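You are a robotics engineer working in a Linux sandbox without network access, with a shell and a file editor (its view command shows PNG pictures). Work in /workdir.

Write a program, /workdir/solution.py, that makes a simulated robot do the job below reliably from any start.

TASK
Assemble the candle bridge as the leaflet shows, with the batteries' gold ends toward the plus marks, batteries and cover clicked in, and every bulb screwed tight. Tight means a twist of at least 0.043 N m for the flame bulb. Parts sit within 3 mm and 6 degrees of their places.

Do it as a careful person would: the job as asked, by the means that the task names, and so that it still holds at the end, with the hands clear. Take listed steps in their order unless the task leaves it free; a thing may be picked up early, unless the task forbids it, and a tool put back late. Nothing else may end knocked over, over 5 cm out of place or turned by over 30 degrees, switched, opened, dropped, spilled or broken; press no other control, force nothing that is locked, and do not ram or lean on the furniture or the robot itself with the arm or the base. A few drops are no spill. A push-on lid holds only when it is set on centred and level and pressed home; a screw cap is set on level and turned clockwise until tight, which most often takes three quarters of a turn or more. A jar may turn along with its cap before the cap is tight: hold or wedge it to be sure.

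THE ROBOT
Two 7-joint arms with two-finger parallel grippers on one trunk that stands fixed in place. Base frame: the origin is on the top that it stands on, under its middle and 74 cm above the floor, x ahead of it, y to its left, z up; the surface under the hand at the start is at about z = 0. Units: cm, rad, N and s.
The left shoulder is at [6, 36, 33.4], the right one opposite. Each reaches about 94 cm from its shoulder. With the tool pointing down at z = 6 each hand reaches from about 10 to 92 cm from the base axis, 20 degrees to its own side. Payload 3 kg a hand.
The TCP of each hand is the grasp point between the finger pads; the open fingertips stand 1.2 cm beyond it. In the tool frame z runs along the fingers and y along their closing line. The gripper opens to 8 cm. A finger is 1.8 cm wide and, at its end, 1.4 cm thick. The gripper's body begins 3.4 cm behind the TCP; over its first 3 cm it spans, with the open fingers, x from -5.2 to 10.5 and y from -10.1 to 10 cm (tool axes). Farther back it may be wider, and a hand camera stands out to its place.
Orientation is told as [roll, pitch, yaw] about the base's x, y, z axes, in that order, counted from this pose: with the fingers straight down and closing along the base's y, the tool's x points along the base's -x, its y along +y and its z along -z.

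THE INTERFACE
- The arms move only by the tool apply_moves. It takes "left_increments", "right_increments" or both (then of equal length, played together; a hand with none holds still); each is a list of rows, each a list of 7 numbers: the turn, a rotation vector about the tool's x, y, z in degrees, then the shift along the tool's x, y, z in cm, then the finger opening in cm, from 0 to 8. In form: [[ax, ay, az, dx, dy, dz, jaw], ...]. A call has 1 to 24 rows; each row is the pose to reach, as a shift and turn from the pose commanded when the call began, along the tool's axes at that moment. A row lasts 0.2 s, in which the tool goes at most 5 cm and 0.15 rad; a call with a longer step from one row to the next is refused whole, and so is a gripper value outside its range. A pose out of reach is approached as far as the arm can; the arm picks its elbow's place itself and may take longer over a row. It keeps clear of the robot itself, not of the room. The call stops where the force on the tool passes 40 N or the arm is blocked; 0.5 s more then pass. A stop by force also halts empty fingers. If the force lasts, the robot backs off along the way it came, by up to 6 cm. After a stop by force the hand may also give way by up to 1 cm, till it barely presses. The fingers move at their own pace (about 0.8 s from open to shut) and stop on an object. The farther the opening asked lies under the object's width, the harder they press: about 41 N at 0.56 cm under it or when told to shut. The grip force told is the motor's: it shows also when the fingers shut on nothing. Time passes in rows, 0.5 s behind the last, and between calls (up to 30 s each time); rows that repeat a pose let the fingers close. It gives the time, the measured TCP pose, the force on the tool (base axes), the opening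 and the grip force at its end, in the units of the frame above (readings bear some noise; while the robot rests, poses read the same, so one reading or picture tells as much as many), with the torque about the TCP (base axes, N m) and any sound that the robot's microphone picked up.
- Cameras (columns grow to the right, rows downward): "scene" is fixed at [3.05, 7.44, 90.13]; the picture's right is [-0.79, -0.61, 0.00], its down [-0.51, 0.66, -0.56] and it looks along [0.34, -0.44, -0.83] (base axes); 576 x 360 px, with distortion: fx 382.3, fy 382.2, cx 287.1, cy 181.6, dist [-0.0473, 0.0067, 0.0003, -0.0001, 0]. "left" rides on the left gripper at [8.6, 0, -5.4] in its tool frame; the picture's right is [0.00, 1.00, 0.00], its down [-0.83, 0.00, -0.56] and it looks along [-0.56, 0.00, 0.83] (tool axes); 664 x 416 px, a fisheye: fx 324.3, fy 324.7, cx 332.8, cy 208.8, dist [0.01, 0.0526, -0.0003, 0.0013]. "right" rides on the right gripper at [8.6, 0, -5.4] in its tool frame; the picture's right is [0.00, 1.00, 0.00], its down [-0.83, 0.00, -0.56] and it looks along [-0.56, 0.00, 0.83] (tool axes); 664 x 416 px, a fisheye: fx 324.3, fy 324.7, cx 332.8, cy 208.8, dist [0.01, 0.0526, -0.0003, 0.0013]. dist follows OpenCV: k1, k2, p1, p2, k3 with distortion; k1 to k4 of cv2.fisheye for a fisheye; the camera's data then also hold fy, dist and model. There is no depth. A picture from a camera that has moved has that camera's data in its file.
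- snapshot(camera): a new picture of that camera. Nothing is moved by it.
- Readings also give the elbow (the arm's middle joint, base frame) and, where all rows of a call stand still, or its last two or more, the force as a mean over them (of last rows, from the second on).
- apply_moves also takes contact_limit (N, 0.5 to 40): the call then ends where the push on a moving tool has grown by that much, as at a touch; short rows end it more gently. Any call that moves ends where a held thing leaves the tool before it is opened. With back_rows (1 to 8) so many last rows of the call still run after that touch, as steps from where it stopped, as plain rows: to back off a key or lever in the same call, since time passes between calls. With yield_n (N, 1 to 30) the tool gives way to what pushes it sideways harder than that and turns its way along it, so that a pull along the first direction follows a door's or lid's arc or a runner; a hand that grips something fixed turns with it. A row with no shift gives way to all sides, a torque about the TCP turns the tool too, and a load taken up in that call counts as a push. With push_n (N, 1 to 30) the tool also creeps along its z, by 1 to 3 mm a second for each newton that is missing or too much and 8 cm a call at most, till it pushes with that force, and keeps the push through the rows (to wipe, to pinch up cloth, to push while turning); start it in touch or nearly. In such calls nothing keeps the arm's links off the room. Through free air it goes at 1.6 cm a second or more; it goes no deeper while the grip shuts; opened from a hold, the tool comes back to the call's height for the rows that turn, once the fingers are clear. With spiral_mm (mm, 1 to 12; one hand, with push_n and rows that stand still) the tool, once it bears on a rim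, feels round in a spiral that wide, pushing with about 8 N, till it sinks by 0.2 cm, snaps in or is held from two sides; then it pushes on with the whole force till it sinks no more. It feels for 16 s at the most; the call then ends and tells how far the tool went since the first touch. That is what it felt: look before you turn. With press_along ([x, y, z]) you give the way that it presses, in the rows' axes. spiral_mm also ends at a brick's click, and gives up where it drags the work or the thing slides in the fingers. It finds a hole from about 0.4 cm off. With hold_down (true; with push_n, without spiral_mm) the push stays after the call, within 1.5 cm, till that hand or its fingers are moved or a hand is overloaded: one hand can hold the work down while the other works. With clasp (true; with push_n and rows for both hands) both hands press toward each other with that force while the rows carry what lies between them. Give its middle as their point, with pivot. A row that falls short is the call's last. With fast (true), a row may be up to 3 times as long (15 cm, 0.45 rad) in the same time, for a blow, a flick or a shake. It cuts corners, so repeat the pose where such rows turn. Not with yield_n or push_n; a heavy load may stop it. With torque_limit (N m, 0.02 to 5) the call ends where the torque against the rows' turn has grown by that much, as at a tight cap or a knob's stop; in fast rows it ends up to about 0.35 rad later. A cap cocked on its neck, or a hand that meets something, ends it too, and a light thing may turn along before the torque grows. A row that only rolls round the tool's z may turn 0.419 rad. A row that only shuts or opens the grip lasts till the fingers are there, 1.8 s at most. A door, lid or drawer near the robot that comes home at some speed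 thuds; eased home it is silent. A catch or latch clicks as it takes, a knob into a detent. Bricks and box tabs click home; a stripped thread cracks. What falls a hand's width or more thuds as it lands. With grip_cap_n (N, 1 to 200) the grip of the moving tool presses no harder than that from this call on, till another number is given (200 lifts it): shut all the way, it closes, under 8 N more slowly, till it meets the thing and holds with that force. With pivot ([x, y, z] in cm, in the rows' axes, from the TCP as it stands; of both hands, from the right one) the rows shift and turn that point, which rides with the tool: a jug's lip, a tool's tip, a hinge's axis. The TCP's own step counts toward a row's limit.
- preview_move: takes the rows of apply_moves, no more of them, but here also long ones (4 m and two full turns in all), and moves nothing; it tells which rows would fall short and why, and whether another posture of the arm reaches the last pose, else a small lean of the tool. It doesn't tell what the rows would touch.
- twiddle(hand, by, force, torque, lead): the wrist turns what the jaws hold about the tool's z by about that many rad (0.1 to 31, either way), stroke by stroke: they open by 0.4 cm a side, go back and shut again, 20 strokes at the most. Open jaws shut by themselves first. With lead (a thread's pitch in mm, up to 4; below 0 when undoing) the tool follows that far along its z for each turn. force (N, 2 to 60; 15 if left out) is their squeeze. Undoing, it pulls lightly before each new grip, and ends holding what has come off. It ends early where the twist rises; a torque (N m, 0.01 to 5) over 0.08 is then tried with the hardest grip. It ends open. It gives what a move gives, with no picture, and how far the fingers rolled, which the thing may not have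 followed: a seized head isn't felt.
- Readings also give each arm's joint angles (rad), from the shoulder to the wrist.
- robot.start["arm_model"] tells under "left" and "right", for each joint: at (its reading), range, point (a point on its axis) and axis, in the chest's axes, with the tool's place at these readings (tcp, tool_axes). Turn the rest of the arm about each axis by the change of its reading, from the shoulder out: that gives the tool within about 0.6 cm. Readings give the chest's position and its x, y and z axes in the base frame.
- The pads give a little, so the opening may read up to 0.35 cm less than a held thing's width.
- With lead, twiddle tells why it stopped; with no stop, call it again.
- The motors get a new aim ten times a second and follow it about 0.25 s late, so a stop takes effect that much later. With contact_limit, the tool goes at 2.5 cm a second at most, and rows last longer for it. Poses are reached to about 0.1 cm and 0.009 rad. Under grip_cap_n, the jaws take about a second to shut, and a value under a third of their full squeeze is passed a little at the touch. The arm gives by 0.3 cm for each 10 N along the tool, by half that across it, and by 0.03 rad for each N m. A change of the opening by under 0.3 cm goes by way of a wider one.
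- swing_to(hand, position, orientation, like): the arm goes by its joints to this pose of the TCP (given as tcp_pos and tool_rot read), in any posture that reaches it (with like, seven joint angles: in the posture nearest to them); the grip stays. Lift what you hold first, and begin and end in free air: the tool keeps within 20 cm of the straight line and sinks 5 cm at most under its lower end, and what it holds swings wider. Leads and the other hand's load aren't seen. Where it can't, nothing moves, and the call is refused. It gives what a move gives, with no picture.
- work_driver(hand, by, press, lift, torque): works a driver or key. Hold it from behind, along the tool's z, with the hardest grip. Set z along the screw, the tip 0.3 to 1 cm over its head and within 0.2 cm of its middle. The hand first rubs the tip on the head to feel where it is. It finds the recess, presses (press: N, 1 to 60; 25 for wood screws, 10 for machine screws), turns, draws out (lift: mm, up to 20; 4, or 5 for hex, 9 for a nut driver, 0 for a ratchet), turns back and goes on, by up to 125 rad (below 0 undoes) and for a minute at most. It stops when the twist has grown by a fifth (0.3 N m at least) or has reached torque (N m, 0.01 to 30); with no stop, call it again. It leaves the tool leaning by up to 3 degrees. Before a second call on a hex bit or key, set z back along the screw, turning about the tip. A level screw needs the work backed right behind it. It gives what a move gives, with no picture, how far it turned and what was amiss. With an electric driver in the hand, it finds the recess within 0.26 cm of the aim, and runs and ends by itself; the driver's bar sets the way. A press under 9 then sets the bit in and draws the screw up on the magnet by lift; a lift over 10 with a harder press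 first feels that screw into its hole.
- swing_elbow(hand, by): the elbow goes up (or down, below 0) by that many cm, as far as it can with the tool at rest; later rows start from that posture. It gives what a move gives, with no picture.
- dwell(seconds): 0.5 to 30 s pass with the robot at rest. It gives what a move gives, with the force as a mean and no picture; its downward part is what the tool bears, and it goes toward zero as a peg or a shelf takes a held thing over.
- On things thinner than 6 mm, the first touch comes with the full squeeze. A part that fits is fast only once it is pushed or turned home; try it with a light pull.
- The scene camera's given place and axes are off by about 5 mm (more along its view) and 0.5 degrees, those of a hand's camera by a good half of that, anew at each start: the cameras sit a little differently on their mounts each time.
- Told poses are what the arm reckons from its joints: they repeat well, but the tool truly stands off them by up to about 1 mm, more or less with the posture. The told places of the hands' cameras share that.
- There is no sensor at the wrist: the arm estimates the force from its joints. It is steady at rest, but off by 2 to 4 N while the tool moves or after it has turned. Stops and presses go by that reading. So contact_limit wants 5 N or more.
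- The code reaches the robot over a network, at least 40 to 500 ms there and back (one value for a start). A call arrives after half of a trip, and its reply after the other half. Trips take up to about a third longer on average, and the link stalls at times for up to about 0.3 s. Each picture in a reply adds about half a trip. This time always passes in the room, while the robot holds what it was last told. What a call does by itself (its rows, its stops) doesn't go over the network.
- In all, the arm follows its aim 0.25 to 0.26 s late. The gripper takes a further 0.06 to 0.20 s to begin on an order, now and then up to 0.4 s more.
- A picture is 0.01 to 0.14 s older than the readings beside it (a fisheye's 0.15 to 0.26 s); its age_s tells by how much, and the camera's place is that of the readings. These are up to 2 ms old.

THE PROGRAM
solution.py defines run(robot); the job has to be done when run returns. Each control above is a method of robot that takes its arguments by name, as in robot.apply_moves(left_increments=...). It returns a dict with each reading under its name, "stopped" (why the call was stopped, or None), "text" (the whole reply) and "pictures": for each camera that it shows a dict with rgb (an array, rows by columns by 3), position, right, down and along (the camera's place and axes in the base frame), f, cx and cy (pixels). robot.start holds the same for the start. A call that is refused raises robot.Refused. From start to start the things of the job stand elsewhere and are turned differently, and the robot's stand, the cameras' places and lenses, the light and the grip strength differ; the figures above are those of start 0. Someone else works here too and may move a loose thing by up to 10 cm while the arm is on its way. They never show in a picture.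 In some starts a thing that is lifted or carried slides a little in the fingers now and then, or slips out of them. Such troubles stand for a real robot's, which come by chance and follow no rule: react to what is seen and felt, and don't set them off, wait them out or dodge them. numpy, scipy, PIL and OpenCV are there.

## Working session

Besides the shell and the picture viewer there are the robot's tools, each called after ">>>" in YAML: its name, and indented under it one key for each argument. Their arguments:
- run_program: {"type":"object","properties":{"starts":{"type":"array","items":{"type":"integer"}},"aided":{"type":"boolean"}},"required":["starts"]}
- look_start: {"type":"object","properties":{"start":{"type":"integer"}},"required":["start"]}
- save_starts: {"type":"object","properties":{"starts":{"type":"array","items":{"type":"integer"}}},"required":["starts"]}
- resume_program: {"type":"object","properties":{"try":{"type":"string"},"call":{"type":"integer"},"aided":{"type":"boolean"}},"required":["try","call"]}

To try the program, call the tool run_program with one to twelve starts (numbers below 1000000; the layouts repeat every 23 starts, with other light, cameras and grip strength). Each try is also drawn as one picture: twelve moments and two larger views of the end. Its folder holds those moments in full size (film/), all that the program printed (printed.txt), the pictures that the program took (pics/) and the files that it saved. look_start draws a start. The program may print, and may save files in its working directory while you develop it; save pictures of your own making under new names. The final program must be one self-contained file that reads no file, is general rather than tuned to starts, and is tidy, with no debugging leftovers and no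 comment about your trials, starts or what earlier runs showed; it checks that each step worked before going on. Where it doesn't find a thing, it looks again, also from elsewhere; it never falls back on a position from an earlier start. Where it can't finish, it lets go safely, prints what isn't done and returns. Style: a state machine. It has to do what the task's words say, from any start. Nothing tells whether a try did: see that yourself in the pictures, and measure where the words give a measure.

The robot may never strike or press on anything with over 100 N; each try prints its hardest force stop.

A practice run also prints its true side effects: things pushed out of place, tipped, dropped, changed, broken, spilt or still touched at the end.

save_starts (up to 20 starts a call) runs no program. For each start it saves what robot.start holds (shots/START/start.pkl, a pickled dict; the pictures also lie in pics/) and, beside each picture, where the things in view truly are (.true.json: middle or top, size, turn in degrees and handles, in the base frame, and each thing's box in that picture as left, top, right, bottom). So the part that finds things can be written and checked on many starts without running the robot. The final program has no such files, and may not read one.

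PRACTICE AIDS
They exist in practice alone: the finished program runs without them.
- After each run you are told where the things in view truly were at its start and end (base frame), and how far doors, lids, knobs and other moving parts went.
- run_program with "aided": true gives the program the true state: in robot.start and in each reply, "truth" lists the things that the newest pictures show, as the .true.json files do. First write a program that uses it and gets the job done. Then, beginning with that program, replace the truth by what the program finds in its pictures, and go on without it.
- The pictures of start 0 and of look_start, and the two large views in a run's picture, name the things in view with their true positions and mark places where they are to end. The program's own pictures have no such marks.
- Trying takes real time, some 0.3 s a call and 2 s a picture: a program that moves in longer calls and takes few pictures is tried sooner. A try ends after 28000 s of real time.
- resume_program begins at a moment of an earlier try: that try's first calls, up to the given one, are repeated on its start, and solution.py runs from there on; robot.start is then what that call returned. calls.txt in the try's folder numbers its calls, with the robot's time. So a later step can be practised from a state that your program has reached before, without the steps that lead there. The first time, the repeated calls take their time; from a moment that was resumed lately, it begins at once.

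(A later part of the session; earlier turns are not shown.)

>>> run_program:
  starts: [20,3,15]
  aided: true

```text
start 20: the program ran to its end; ended at 119 s after 50 calls; force stops 0; side effects: none; picture: runs/015_start20/film.png
truly, at the start (base frame, cm): candle bridge middle [33.3, -0.1, 7.4], turned -95.0 degrees; drip ring middle [22.1, 38.8, 0.6], turned -163.0 degrees; candle sleeve middle [20.0, 40.8, 2.9], turned 65.0 degrees; drip ring middle [21.3, 17.0, 0.6], turned 3.0 degrees; candle sleeve middle [25.8, 40.0, 2.9], turned 0.0 degrees; drip ring middle [46.8, -1.6, 0.6], turned 148.0 degrees; candle sleeve middle [17.3, 2.6, 2.9], turned -104.0 degrees; drip ring middle [32.2, 35.7, 0.6], turned -150.0 degrees; candle sleeve middle [15.8, 8.8, 2.9], turned 81.0 degrees; drip ring middle [43.8, 32.3, 0.6], turned -14.0 degrees; candle sleeve middle [22.6, 9.2, 2.9], turned 5.0 degrees; flame bulb middle [9.8, -13.0, 2.6], turned 119.0 degrees; flame bulb middle [57.1, -21.6, 2.6], turned -135.0 degrees; flame bulb middle [23.3, -30.0, 2.6], turned -172.0 degrees; flame bulb middle [12.5, -19.9, 2.6], turned -150.0 degrees; flame bulb middle [19.9, -9.7, 2.6], turned -39.0 degrees
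truly, at the end (base frame, cm): candle bridge middle [33.3, -0.1, 7.4], turned -95.0 degrees; drip ring middle [22.1, 38.8, 0.6], turned -163.0 degrees; candle sleeve middle [20.0, 40.8, 2.9], turned 65.0 degrees; drip ring middle [21.3, 17.0, 0.6], turned 3.0 degrees; candle sleeve middle [25.8, 40.0, 2.9], turned 0.0 degrees; drip ring middle [46.8, -1.6, 0.6], turned 148.0 degrees; candle sleeve middle [17.3, 2.6, 2.9], turned -104.0 degrees; drip ring middle [32.2, 35.7, 0.6], turned -150.0 degrees; candle sleeve middle [15.8, 8.8, 2.9], turned 81.0 degrees; drip ring middle [43.8, 32.3, 0.6], turned -14.0 degrees; candle sleeve middle [22.6, 9.2, 2.9], turned 5.0 degrees; flame bulb middle [9.8, -13.0, 2.6], turned 119.0 degrees; flame bulb middle [57.1, -21.6, 2.6], turned -135.0 degrees; flame bulb middle [23.3, -30.0, 2.6], turned -172.0 degrees; flame bulb middle [12.5, -19.9, 2.6], turned -150.0 degrees; flame bulb middle [19.9, -9.7, 2.6], turned -39.0 degrees
02, -0.004, -2.754] F=[-1.8, -1.3, 2.7] T=[-0.13, -0.6, -0.48] o=3.0 g=0.1  
#23 snap 8 -105 
#24  err=[-0.01  0.07  0.08] t=58.3 p=[33.29, -0.03, 32.08] r=[-0.002, -0.003, -0.922] F=[0.1, 0.6, -0.8] T=[-0.08, -0.27, -0.28] o=8.01 g=0.1  
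#25 swing t=61.3 p=[32.11, 67.99, 41.99] r=[0.002, -0.001, 0.595] F=[0.0, -0.7, -1.8] T=[0.23, -0.04, 0.07] o=8.01 g=0.0  
#26  err=[-0.08  0.    0.03] t=70.6 p=[33.22, -0.1, 24.03] r=[-0.003, 0.0, -1.522] F=[-2.3, 0.8, 2.4] T=[-0.14, -0.08, 0.23] o=8.01 g=0.1  
#27 snap 9 -140 
#28  err=[-0.05 -0.05  0.02] t=76.2 p=[33.25, -0.15, 24.02] r=[-0.004, -0.002, 0.047] F=[-1.3, 0.9, -0.5] T=[0.04, -0.16, -0.09] o=8.01 g=0.1  
#29  err=[ 0.03  0.02 -0.06] t=78.2 p=[33.33, -0.08, 23.94] r=[0.002, 0.002, -0.297] F=[-2.0, 0.4, 0.7] T=[0.07, -0.3, 0.11] o=8.01 g=0.1  
#30 snap 10 -70 
#31  err=[ 0.01  0.   -0.01] t=83.8 p=[33.31, -0.1, 23.99] r=[0.0, -0.002, 1.267] F=[-1.3, 0.6, -2.2] T=[-0.06, -0.27, -0.29] o=8.01 g=0.0  
#32  err=[-0.02  0.02  0.03] t=85.8 p=[33.28, -0.08, 24.03] r=[-0.002, -0.002, 0.923] F=[-1.5, 1.0, -1.8] T=[-0.26, -0.15, -0.21] o=8.01 g=0.1  
#33 snap 11 0 
#34  err=[ 0.01  0.03 -0.06] t=89.5 p=[33.31, -0.07, 23.94] r=[0.005, 0.005, 2.142] F=[-0.5, -0.4, -3.2] T=[0.12, -0.03, -0.32] o=8.01 g=0.0  
#35 snap 12 70 
#36  err=[ 0.04 -0.03  0.06] t=93.3 p=[33.34, -0.13, 24.06] r=[-0.009, 0.002, -2.924] F=[-0.7, -0.4, -2.8] T=[0.18, 0.01, -0.54] o=8.01 g=0.1  
#37 snap 13 140 
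#38  err=[-0.05  0.01 -0.02] t=98.8 p=[33.25, -0.09, 17.98] r=[0.005, 0.002, 2.758] F=[-2.2, 0.3, -3.2] T=[-0.09, -0.12, -0.43] o=0.0 g=19.3  
#39  err=[ 0.02 -0.04 -0.02] t=99.8 p=[33.32, -0.14, 17.98] r=[0.005, 0.002, 2.756] F=[-1.8, 0.5, -3.4] T=[-0.1, -0.17, -0.4] o=0.0 g=18.8  
#40 snap 14 105 
#41  err=[ 0.03 -0.01  0.03] t=105.5 p=[33.33, -0.11, 18.03] r=[0.005, -0.002, 1.179] F=[-0.9, -0.2, -1.3] T=[0.01, 0.02, -0.25] o=3.0 g=0.1  
#42  err=[-0.02  0.01  0.06] t=107.5 p=[33.28, -0.09, 18.06] r=[-0.004, 0.0, 1.529] F=[-0.5, -0.4, -2.0] T=[-0.01, -0.09, -0.24] o=3.0 g=0.1  
#43 snap 15 35 
#44  err=[-0.01  0.01 -0.08] t=111.2 p=[33.29, -0.09, 17.92] r=[0.005, 0.0, 0.314] F=[-2.0, 0.2, -0.9] T=[0.02, -0.22, -0.12] o=0.0 g=20.4  
#45 snap 16 -35 
#46  err=[0.02 0.01 0.05] t=115.0 p=[33.32, -0.09, 18.05] r=[0.002, -0.002, -0.911] F=[-1.4, 0.5, 1.0] T=[-0.03, -0.08, 0.08] o=3.0 g=0.0  
#47 snap 17 -105 
#48  err=[0.07 0.04 0.02] t=118.8 p=[33.37, -0.06, 32.02] r=[0.005, 0.004, 0.925] F=[-1.1, 0.0, -1.9] T=[-0.11, -0.2, -0.45] o=8.01 g=0.2

start 3: the program ran to its end; ended at 118 s after 50 calls; force stops 0; side effects: none; picture: runs/015_start3/film.png
truly, at the start (base frame, cm): candle bridge middle [36.3, -9.2, 7.4], turned -86.0 degrees; drip ring middle [10.5, -6.0, 0.6], turned -92.0 degrees; candle sleeve middle [52.1, 16.4, 2.9], turned -77.0 degrees; drip ring middle [58.4, 27.2, 0.6], turned -38.0 degrees; candle sleeve middle [30.0, 25.3, 1.0], turned 36.0 degrees; drip ring middle [6.9, 10.8, 0.6], turned 177.0 degrees; candle sleeve middle [51.9, 23.1, 2.9], turned -168.0 degrees; drip ring middle [34.5, 21.0, 0.6], turned 73.0 degrees; candle sleeve middle [44.8, 25.9, 2.9], turned -60.0 degrees; drip ring middle [18.7, 30.4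, 0.6], turned 119.0 degrees; candle sleeve middle [22.7, 23.1, 2.9], turned -113.0 degrees; flame bulb middle [22.5, -4.4, 2.6], turned -74.0 degrees; flame bulb middle [49.3, -15.9, 2.6], turned -127.0 degrees; flame bulb middle [48.5, -1.0, 2.6], turned 147.0 degrees; flame bulb middle [42.6, -46.8, 2.6], turned 91.0 degrees; flame bulb middle [7.7, -15.5, 2.6], turned -91.0 degrees
truly, at the end (base frame, cm): candle bridge middle [36.3, -9.2, 7.4], turned -86.0 degrees; drip ring middle [10.5, -6.0, 0.6], turned -92.0 degrees; candle sleeve middle [52.1, 16.4, 2.9], turned -77.0 degrees; drip ring middle [58.4, 27.2, 0.6], turned -38.0 degrees; candle sleeve middle [30.0, 25.3, 1.0], turned 36.0 degrees; drip ring middle [6.9, 10.8, 0.6], turned 177.0 degrees; candle sleeve middle [51.9, 23.1, 2.9], turned -168.0 degrees; drip ring middle [34.5, 21.0, 0.6], turned 73.0 degrees; candle sleeve middle [44.8, 25.9, 2.9], turned -60.0 degrees; drip ring middle [18.7, 30.4, 0.6], turned 119.0 degrees; candle sleeve middle [22.7, 23.1, 2.9], turned -113.0 degrees; flame bulb middle [22.5, -4.4, 2.6], turned -74.0 degrees; flame bulb middle [49.3, -15.9, 2.6], turned -127.0 degrees; flame bulb middle [48.5, -1.0, 2.6], turned 147.0 degrees; flame bulb middle [42.6, -46.8, 2.6], turned 91.0 degrees; flame bulb middle [7.7, -15.5, 2.6], turned -91.0 degrees
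9, 18.03] r=[0.002, -0.002, -2.81] F=[-2.1, -1.9, 1.7] T=[0.28, -0.26, -0.04] o=3.0 g=0.0  
#23 snap 8 -105 
#24  err=[-0.05 -0.02  0.01] t=58.3 p=[36.25, -9.22, 32.01] r=[-0.002, 0.002, -0.985] F=[-0.4, -0.8, -0.1] T=[0.13, -0.1, -0.09] o=7.99 g=0.1  
#25 swing t=61.0 p=[31.92, 68.01, 41.95] r=[-0.004, 0.0, 0.592] F=[2.3, 0.2, -2.1] T=[-0.02, 0.23, -0.08] o=7.99 g=0.0  
#26  err=[-0.04  0.02  0.  ] t=69.7 p=[36.26, -9.18, 24.0] r=[-0.005, 0.0, -1.719] F=[1.5, -4.1, 0.4] T=[0.42, -0.2, -0.01] o=7.99 g=0.0  
#27 snap 9 -140 
#28  err=[-0.03  0.03 -0.04] t=75.2 p=[36.27, -9.17, 23.96] r=[0.0, 0.002, -0.155] F=[-1.4, -1.0, 0.2] T=[-0.06, -0.32, -0.08] o=7.99 g=0.0  
#29  err=[ 0.05 -0.03  0.01] t=77.2 p=[36.35, -9.23, 24.01] r=[0.002, -0.007, -0.492] F=[1.1, -0.6, -0.5] T=[0.02, 0.0, -0.09] o=7.99 g=0.0  
#30 snap 10 -70 
#31  err=[-0.02 -0.05  0.04] t=82.8 p=[36.28, -9.25, 24.04] r=[0.001, -0.002, 1.07] F=[-2.0, 3.4, 3.5] T=[-0.44, -0.15, 0.21] o=7.99 g=0.0  
#32  err=[0.03 0.05 0.03] t=84.8 p=[36.33, -9.15, 24.03] r=[0.002, -0.002, 0.728] F=[-2.3, 3.1, 1.2] T=[-0.47, -0.37, 0.16] o=7.99 g=0.0  
#33 snap 11 0 
#34  err=[-0.03  0.03 -0.05] t=88.5 p=[36.27, -9.17, 23.95] r=[0.011, 0.004, 1.941] F=[-3.4, 5.0, 2.6] T=[-0.52, -0.15, 0.25] o=7.99 g=0.0  
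#35 snap 12 70 
#36  err=[0.02 0.01 0.03] t=92.3 p=[36.32, -9.19, 24.03] r=[-0.005, 0.004, -3.114] F=[-4.7, 7.4, 3.7] T=[-0.61, -0.44, 0.27] o=7.99 g=0.1  
#37 snap 13 140 
#38  err=[ 0.02 -0.03 -0.03] t=97.9 p=[36.32, -9.23, 17.97] r=[0.004, 0.0, 2.559] F=[-3.0, 7.3, 3.4] T=[-0.6, -0.3, 0.17] o=0.0 g=20.8  
#39  err=[ 0.03 -0.04 -0.02] t=98.8 p=[36.33, -9.24, 17.98] r=[-0.005, -0.003, 2.559] F=[-3.0, 7.1, 3.7] T=[-0.57, -0.25, 0.24] o=0.0 g=21.4  
#40 snap 14 105 
#41  err=[-0.03  0.01 -0.03] t=104.4 p=[36.27, -9.19, 17.97] r=[0.0, -0.002, 0.984] F=[-0.6, 2.8, 2.1] T=[-0.23, -0.25, 0.13] o=3.0 g=0.0  
#42  err=[-0.05  0.01  0.05] t=106.4 p=[36.25, -9.19, 18.05] r=[-0.002, 0.007, 1.333] F=[-2.8, 5.2, 1.4] T=[-0.35, -0.32, 0.05] o=3.0 g=0.1  
#43 snap 15 35 
#44  err=[-0.01  0.    0.03] t=110.1 p=[36.29, -9.2, 18.03] r=[0.004, -0.005, 0.113] F=[-0.6, 1.0, 1.4] T=[-0.16, -0.11, 0.02] o=0.0 g=22.2  
#45 snap 16 -35 
#46  err=[-0.02 -0.02 -0.04] t=113.9 p=[36.28, -9.22, 17.96] r=[-0.007, 0.003, -1.103] F=[1.7, -2.1, -2.1] T=[0.07, -0.04, -0.17] o=3.0 g=0.0  
#47 snap 17 -105 
#48  err=[-0.01  0.08  0.  ] t=117.6 p=[36.29, -9.12, 32.0] r=[-0.002, -0.005, 0.722] F=[-1.3, 2.4, 0.9] T=[-0.04, -0.26, -0.03] o=7.98 g=0.2

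start 15: the program ran to its end; ended at 138 s after 50 calls; force stops 0; side effects: none; picture: runs/015_start15/film.png
truly, at the start (base frame, cm): candle bridge middle [33.3, 1.5, 7.4], turned -90.0 degrees; drip ring middle [25.8, 37.6, 0.6], turned -20.0 degrees; candle sleeve middle [54.4, 39.6, 2.9], turned 130.0 degrees; drip ring middle [20.8, 15.9, 0.6], turned 18.0 degrees; candle sleeve middle [44.8, 13.6, 2.9], turned -4.0 degrees; drip ring middle [14.8, 25.6, 0.6], turned -100.0 degrees; candle sleeve middle [21.1, -4.6, 2.9], turned 10.0 degrees; drip ring middle [66.5, 31.2, 0.6], turned 151.0 degrees; candle sleeve middle [24.7, 32.2, 1.0], turned -6.0 degrees; drip ring middle [37.1, 32.1, 0.6], turned 73.0 degrees; candle sleeve middle [45.7, 33.2, 2.9], turned 47.0 degrees; flame bulb middle [21.1, 4.8, 2.6], turned 52.0 degrees; flame bulb middle [35.3, -29.5, 2.6], turned -138.0 degrees; flame bulb middle [38.1, -40.1, 2.6], turned 111.0 degrees; flame bulb middle [16.0, -5.3, 2.6], turned -142.0 degrees; flame bulb middle [49.7, -34.1, 3.4], turned -28.0 degrees
truly, at the end (base frame, cm): candle bridge middle [33.3, 1.5, 7.4], turned -90.0 degrees; drip ring middle [25.8, 37.6, 0.6], turned -20.0 degrees; candle sleeve middle [54.4, 39.6, 2.9], turned 130.0 degrees; drip ring middle [20.8, 15.9, 0.6], turned 18.0 degrees; candle sleeve middle [44.8, 13.6, 2.9], turned -4.0 degrees; drip ring middle [14.8, 25.6, 0.6], turned -100.0 degrees; candle sleeve middle [21.1, -4.6, 2.9], turned 10.0 degrees; drip ring middle [66.5, 31.2, 0.6], turned 151.0 degrees; candle sleeve middle [24.7, 32.2, 1.0], turned -6.0 degrees; drip ring middle [37.1, 32.1, 0.6], turned 73.0 degrees; candle sleeve middle [45.7, 33.2, 2.9],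 turned 47.0 degrees; flame bulb middle [21.1, 4.8, 2.6], turned 52.0 degrees; flame bulb middle [35.3, -29.5, 2.6], turned -138.0 degrees; flame bulb middle [38.1, -40.1, 2.6], turned 111.0 degrees; flame bulb middle [16.0, -5.3, 2.6], turned -142.0 degrees; flame bulb middle [49.7, -34.1, 3.4], turned -28.0 degrees
rr=[-0.02  0.05 -0.02] t=63.2 p=[33.28, 1.55, 17.98] r=[0.001, 0.005, -2.737] F=[6.1, -2.1, 1.9] T=[0.37, 0.4, -0.5] o=3.0 g=0.1  
#23 snap 8 -105 
#24  err=[-0.03 -0.02  0.02] t=67.7 p=[33.27, 1.48, 32.02] r=[-0.002, -0.004, -0.895] F=[2.1, -0.7, 0.4] T=[0.12, -0.07, -0.36] o=8.0 g=0.0  
#25 swing t=70.4 p=[31.91, 68.1, 42.02] r=[-0.003, 0.002, 0.594] F=[0.5, 1.4, 0.7] T=[-0.04, 0.04, -0.13] o=8.0 g=0.0  
#26  err=[-0.07 -0.06  0.02] t=81.5 p=[33.23, 1.44, 24.02] r=[-0.002, -0.004, -1.501] F=[0.1, 3.4, -1.9] T=[-0.5, -0.42, -0.1] o=8.0 g=0.0  
#27 snap 9 -140 
#28  err=[ 0.01  0.02 -0.06] t=87.8 p=[33.31, 1.52, 23.94] r=[0.002, 0.002, 0.065] F=[1.1, -0.2, 2.5] T=[-0.01, 0.12, 0.06] o=8.0 g=0.0  
#29  err=[ 0.01 -0.01  0.04] t=90.1 p=[33.31, 1.49, 24.04] r=[0.001, 0.002, -0.272] F=[-0.7, 0.7, 2.0] T=[-0.19, -0.07, 0.07] o=8.0 g=0.0  
#30 snap 10 -70 
#31  err=[ 0.    0.   -0.02] t=96.5 p=[33.3, 1.5, 23.98] r=[-0.003, 0.0, 1.286] F=[0.5, -2.0, 0.9] T=[0.3, 0.44, 0.12] o=8.0 g=0.1  
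#32  err=[-0.02  0.03  0.03] t=98.8 p=[33.28, 1.53, 24.03] r=[-0.002, 0.0, 0.944] F=[-0.8, -1.6, 1.3] T=[0.28, 0.33, 0.17] o=8.0 g=0.1  
#33 snap 11 0 
#34  err=[ 0.01  0.02 -0.01] t=103.3 p=[33.31, 1.52, 23.99] r=[0.001, 0.0, 2.163] F=[-2.7, -4.3, 2.3] T=[0.59, 0.22, 0.14] o=8.0 g=0.0  
#35 snap 12 70 
#36  err=[-0.05  0.01 -0.02] t=107.8 p=[33.25, 1.51, 23.98] r=[0.0, 0.002, -2.899] F=[-0.3, -3.5, 0.5] T=[0.49, 0.76, 0.09] o=8.0 g=0.1  
#37 snap 13 140 
#38  err=[ 0.02 -0.01 -0.02] t=114.2 p=[33.32, 1.49, 17.98] r=[0.001, -0.004, 2.775] F=[-1.9, -5.0, 2.9] T=[0.72, 0.55, 0.25] o=0.0 g=26.3  
#39  err=[ 0.   -0.02  0.09] t=115.5 p=[33.3, 1.48, 18.09] r=[0.001, -0.005, 2.775] F=[-1.7, -5.0, 2.7] T=[0.76, 0.53, 0.14] o=0.0 g=26.4  
#40 snap 14 105 
#41  err=[ 0.05 -0.02 -0.01] t=121.9 p=[33.35, 1.48, 17.99] r=[-0.003, -0.003, 1.206] F=[-0.7, -2.3, 2.0] T=[0.32, 0.45, 0.01] o=3.0 g=0.0  
#42  err=[-0.05  0.05 -0.04] t=124.2 p=[33.25, 1.55, 17.96] r=[0.002, 0.0, 1.548] F=[-1.7, -2.3, 2.4] T=[0.35, 0.29, 0.15] o=3.0 g=0.1  
#43 snap 15 35 
#44  err=[0.04 0.02 0.  ] t=129.0 p=[33.34, 1.52, 18.0] r=[-0.003, -0.003, 0.332] F=[0.9, -0.7, 0.4] T=[0.04, 0.24, 0.1] o=0.0 g=26.4  
#45 snap 16 -35 
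#46  err=[ 0.   -0.07 -0.02] t=133.5 p=[33.3, 1.43, 17.98] r=[0.002, 0.002, -0.892] F=[-0.8, 3.4, 2.0] T=[-0.47, -0.33, -0.1] o=3.0 g=0.1  
#47 snap 17 -105 
#48  err=[-0.02  0.06 -0.01] t=138.0 p=[33.28, 1.56, 31.99] r=[-0.005, 0.004, 0.944] F=[-1.3, -1.5, 1.7] T=[0.31, 0.35, 0.02] o=7.96 g=0.1
```

```bash
cd /workdir && ls && wc -l src/* dev/*.py && cat src/a_head.py src/b_kin.py
```

```text
dev
pics
runs
shots
solution.py
src
start0
v
  102 src/a_head.py
   74 src/b_kin.py
    5 src/c2_hand.py
  121 src/c_shapes.py
  237 src/d_view.py
   59 dev/cam.py
   38 dev/col.py
   18 dev/e1.py
   22 dev/e10.py
   12 dev/e11.py
   45 dev/e2.py
   40 dev/e3.py
   28 dev/e4.py
   18 dev/e5.py
    9 dev/e6.py
   11 dev/e7.py
   27 dev/e8.py
    6 dev/e9.py
   22 dev/lib.py
   14 dev/mont.py
   21 dev/ortho.py
   16 dev/rect.py
    7 dev/showlog.py
    9 dev/sl.py
   13 dev/t1.py
    8 dev/t2.py
   29 dev/t3.py
    8 dev/t4.py
   30 dev/t5.py
   10 dev/t6.py
    9 dev/t7.py
   20 dev/tr.py
   34 dev/xl.py
   46 dev/xlib.py
 1168 total
"""Assembles the candle bridge: batteries, cover, drip rings, sleeves and bulbs, in the leaflet's order.

All lengths are in cm and all places in the base frame, unless a name or a comment says otherwise.
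"""
import itertools
from collections import namedtuple

import cv2
import numpy as np
from scipy import ndimage
from scipy.spatial import ConvexHull
from scipy.spatial.transform import Rotation

HANDS = ("left", "right")
UP = np.array([0.0, 0.0, 1.0])
TOOL_DOWN = np.diag([-1.0, 1.0, -1.0])


# ---------------------------------------------------------------- geometry

def vec(*values):
    return np.array(values, float)


def norm(v):
    return np.linalg.norm(v, axis=-1)


def dot(a, b):
    return np.sum(a * b, axis=-1)


def unit(v):
    return v / (norm(v)[..., None] + 1e-12)


def wrap(angle):
    return (angle + np.pi) % (2 * np.pi) - np.pi


def turn(axis, angle):
    """Rotation matrices about one unit axis, for one angle or an array of them."""
    k = np.cross(np.eye(3), axis)
    angle = np.asarray(angle, float)[..., None, None]
    return np.eye(3) + np.sin(angle) * k + (1 - np.cos(angle)) * (k @ k)


def from_rotvec(v):
    return Rotation.from_rotvec(v).as_matrix()


def to_rotvec(R):
    return Rotation.from_matrix(R).as_rotvec()


def tool_axes(yaw, pitch=0.0, roll=0.0):
    """The tool's axes; a pitch below zero leans the hand toward its camera's side."""
    return turn(UP, yaw) @ turn(vec(0, 1, 0), pitch) @ turn(vec(1, 0, 0), roll) @ TOOL_DOWN


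class Pose(namedtuple("Pose", "p R")):
    """A place and axes."""

    def apply(self, points):
        return np.asarray(points, float) @ self.R.T + self.p

    def local(self, points):
        return (np.asarray(points, float) - self.p) @ self.R

    def times(self, other):
        return Pose(self.apply(other.p), self.R @ other.R)

    def inverse(self):
        return Pose(-self.p @ self.R, self.R.T)

    def shifted(self, by):
        return Pose(self.p + by, self.R)

    def raised(self, by):
        return self.shifted(by * UP)

    def at_height(self, z):
        return self.raised(z - self.p[2])

    def nudged(self, step):
        """Shifted by step[:3] and turned about its own origin by step[3:], in the outer axes."""
        return Pose(self.p + step[:3], from_rotvec(step[3:]) @ self.R)

    def toward(self, other, share):
        return Pose(self.p + share * (other.p - self.p), self.R @ from_rotvec(share * to_rotvec(self.R.T @ other.R)))

    def gap(self, other):
        """Distance and angle to another pose."""
        return norm(other.p - self.p), norm(to_rotvec(self.R.T @ other.R))


def level_pose(x, y, z, yaw):
    return Pose(vec(x, y, z), turn(UP, yaw))


def heading(direction):
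    return np.arctan2(direction[1], direction[0])


# ---------------------------------------------------------------- arm kinematics

def angle_about(axis, a, b):
    """The turn about an axis that takes the direction of a to that of b."""
    return np.arctan2(dot(np.cross(a, b), axis), dot(a, b) - dot(a, axis) * dot(b, axis))


def two_turns(first, second, a, b, sign):
    """Angles for which turn(first) @ turn(second) takes a to b; the two axes are at right angles."""
    normal = np.cross(first, second)
    along_first, along_second = dot(b, first), dot(a, second)
    rest = dot(a, a) - along_first ** 2 - along_second ** 2
    middle = (along_first[..., None] * first + along_second[..., None] * second
              + sign * np.sqrt(np.maximum(rest, 0))[..., None] * normal)
    return angle_about(first, middle, b), angle_about(second, a, middle), rest >= 0


def rotate(R, v):
    return np.einsum("...ij,...j->...i", R, v)


class Arm:
    """Forward and inverse kinematics of one arm, from the model that the robot tells."""

    def __init__(self, model, chest):
        self.at = np.array(model["at"])
        self.low, self.high = np.array(model["range"]).T
        self.points = chest.apply(model["point"])
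        self.axes = unit(np.array(model["axis"]) @ chest.R.T)
        u, _, vt = np.linalg.svd(chest.R @ np.array(model["tool_axes"]).T)
        self.tool = Pose(chest.apply(model["tcp"]), u @ vt)
        self.shoulder = self.points[0]

    def joints(self, q):
        """Places and axes of the seven joints, and the tool's place and axes, for postures q."""
        R = np.broadcast_to(np.eye(3), q.shape[:-1] + (3, 3))
        t = np.zeros(q.shape[:-1] + (3,))
        places, axes = [], []
        for i in range(7):
            places.append(rotate(R, self.points[i]) + t)
            axes.append(rotate(R, self.axes[i]))
            R = R @ turn(self.axes[i], q[..., i] - self.at[i])
            t = places[-1] - rotate(R, self.points[i])
        return np.stack(places, -2), np.stack(axes, -2), rotate(R, self.tool.p) + t, R @ self.tool.R

    def postures(self, p, R, last):
        """Postures [4 branches, ..., 7] that give the tool pose (p, R) with the last joint at `last`,
        and by how much each stays inside the joint ranges (below zero where it does not exist)."""
        w, c, shoulder, wrist = self.axes, self.points, self.shoulder, self.points[4]
        whole = R @ self.tool.R.T
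        forearm = whole @ turn(w[6], self.at[6] - last)
        reach = p + rotate(whole, c[6] - self.tool.p) + rotate(forearm, wrist - c[6]) - shoulder
        a, b = wrist - c[3], shoulder - c[3]
        cosine = (a @ a + b @ b - dot(reach, reach)) / (2 * norm(a) * norm(b))
        folded = angle_about(w[3], a, b)
        d4 = folded - np.sign(folded) * np.arccos(np.clip(cosine, -1, 1))
        back = -rotate(np.swapaxes(forearm, -1, -2), reach)
        bent = rotate(turn(w[3], -d4), b) - a
        found, margins = [], []
        for wrist_sign in (1, -1):
            d5, d6, exists = two_turns(w[4], w[5], back, bent, wrist_sign)
            upper = forearm @ turn(w[5], -d6) @ turn(w[4], -d5) @ turn(w[3], -d4)
            for shoulder_sign in (1, -1):
                d1, d2, _ = two_turns(w[0], w[1], np.broadcast_to(w[2], reach.shape), rotate(upper, w[2]), shoulder_sign)
                d3 = angle_about(w[2], w[1], rotate(turn(w[1], -d2) @ turn(w[0], -d1) @ upper, w[1]))
                q = self.at + np.stack([d1, d2, d3, d4, d5, d6, np.broadcast_to(last - self.at[6], d1.shape)], -1)
                middle = (self.low + self.high) / 2
                q = middle + wrap(q - middle)
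                margin = np.minimum(q - self.low, self.high - q).min(-1)
                found.append(q)
                margins.append(np.where(exists & (np.abs(cosine) < 1), margin, -1.0))
        return np.array(found), np.array(margins)
```

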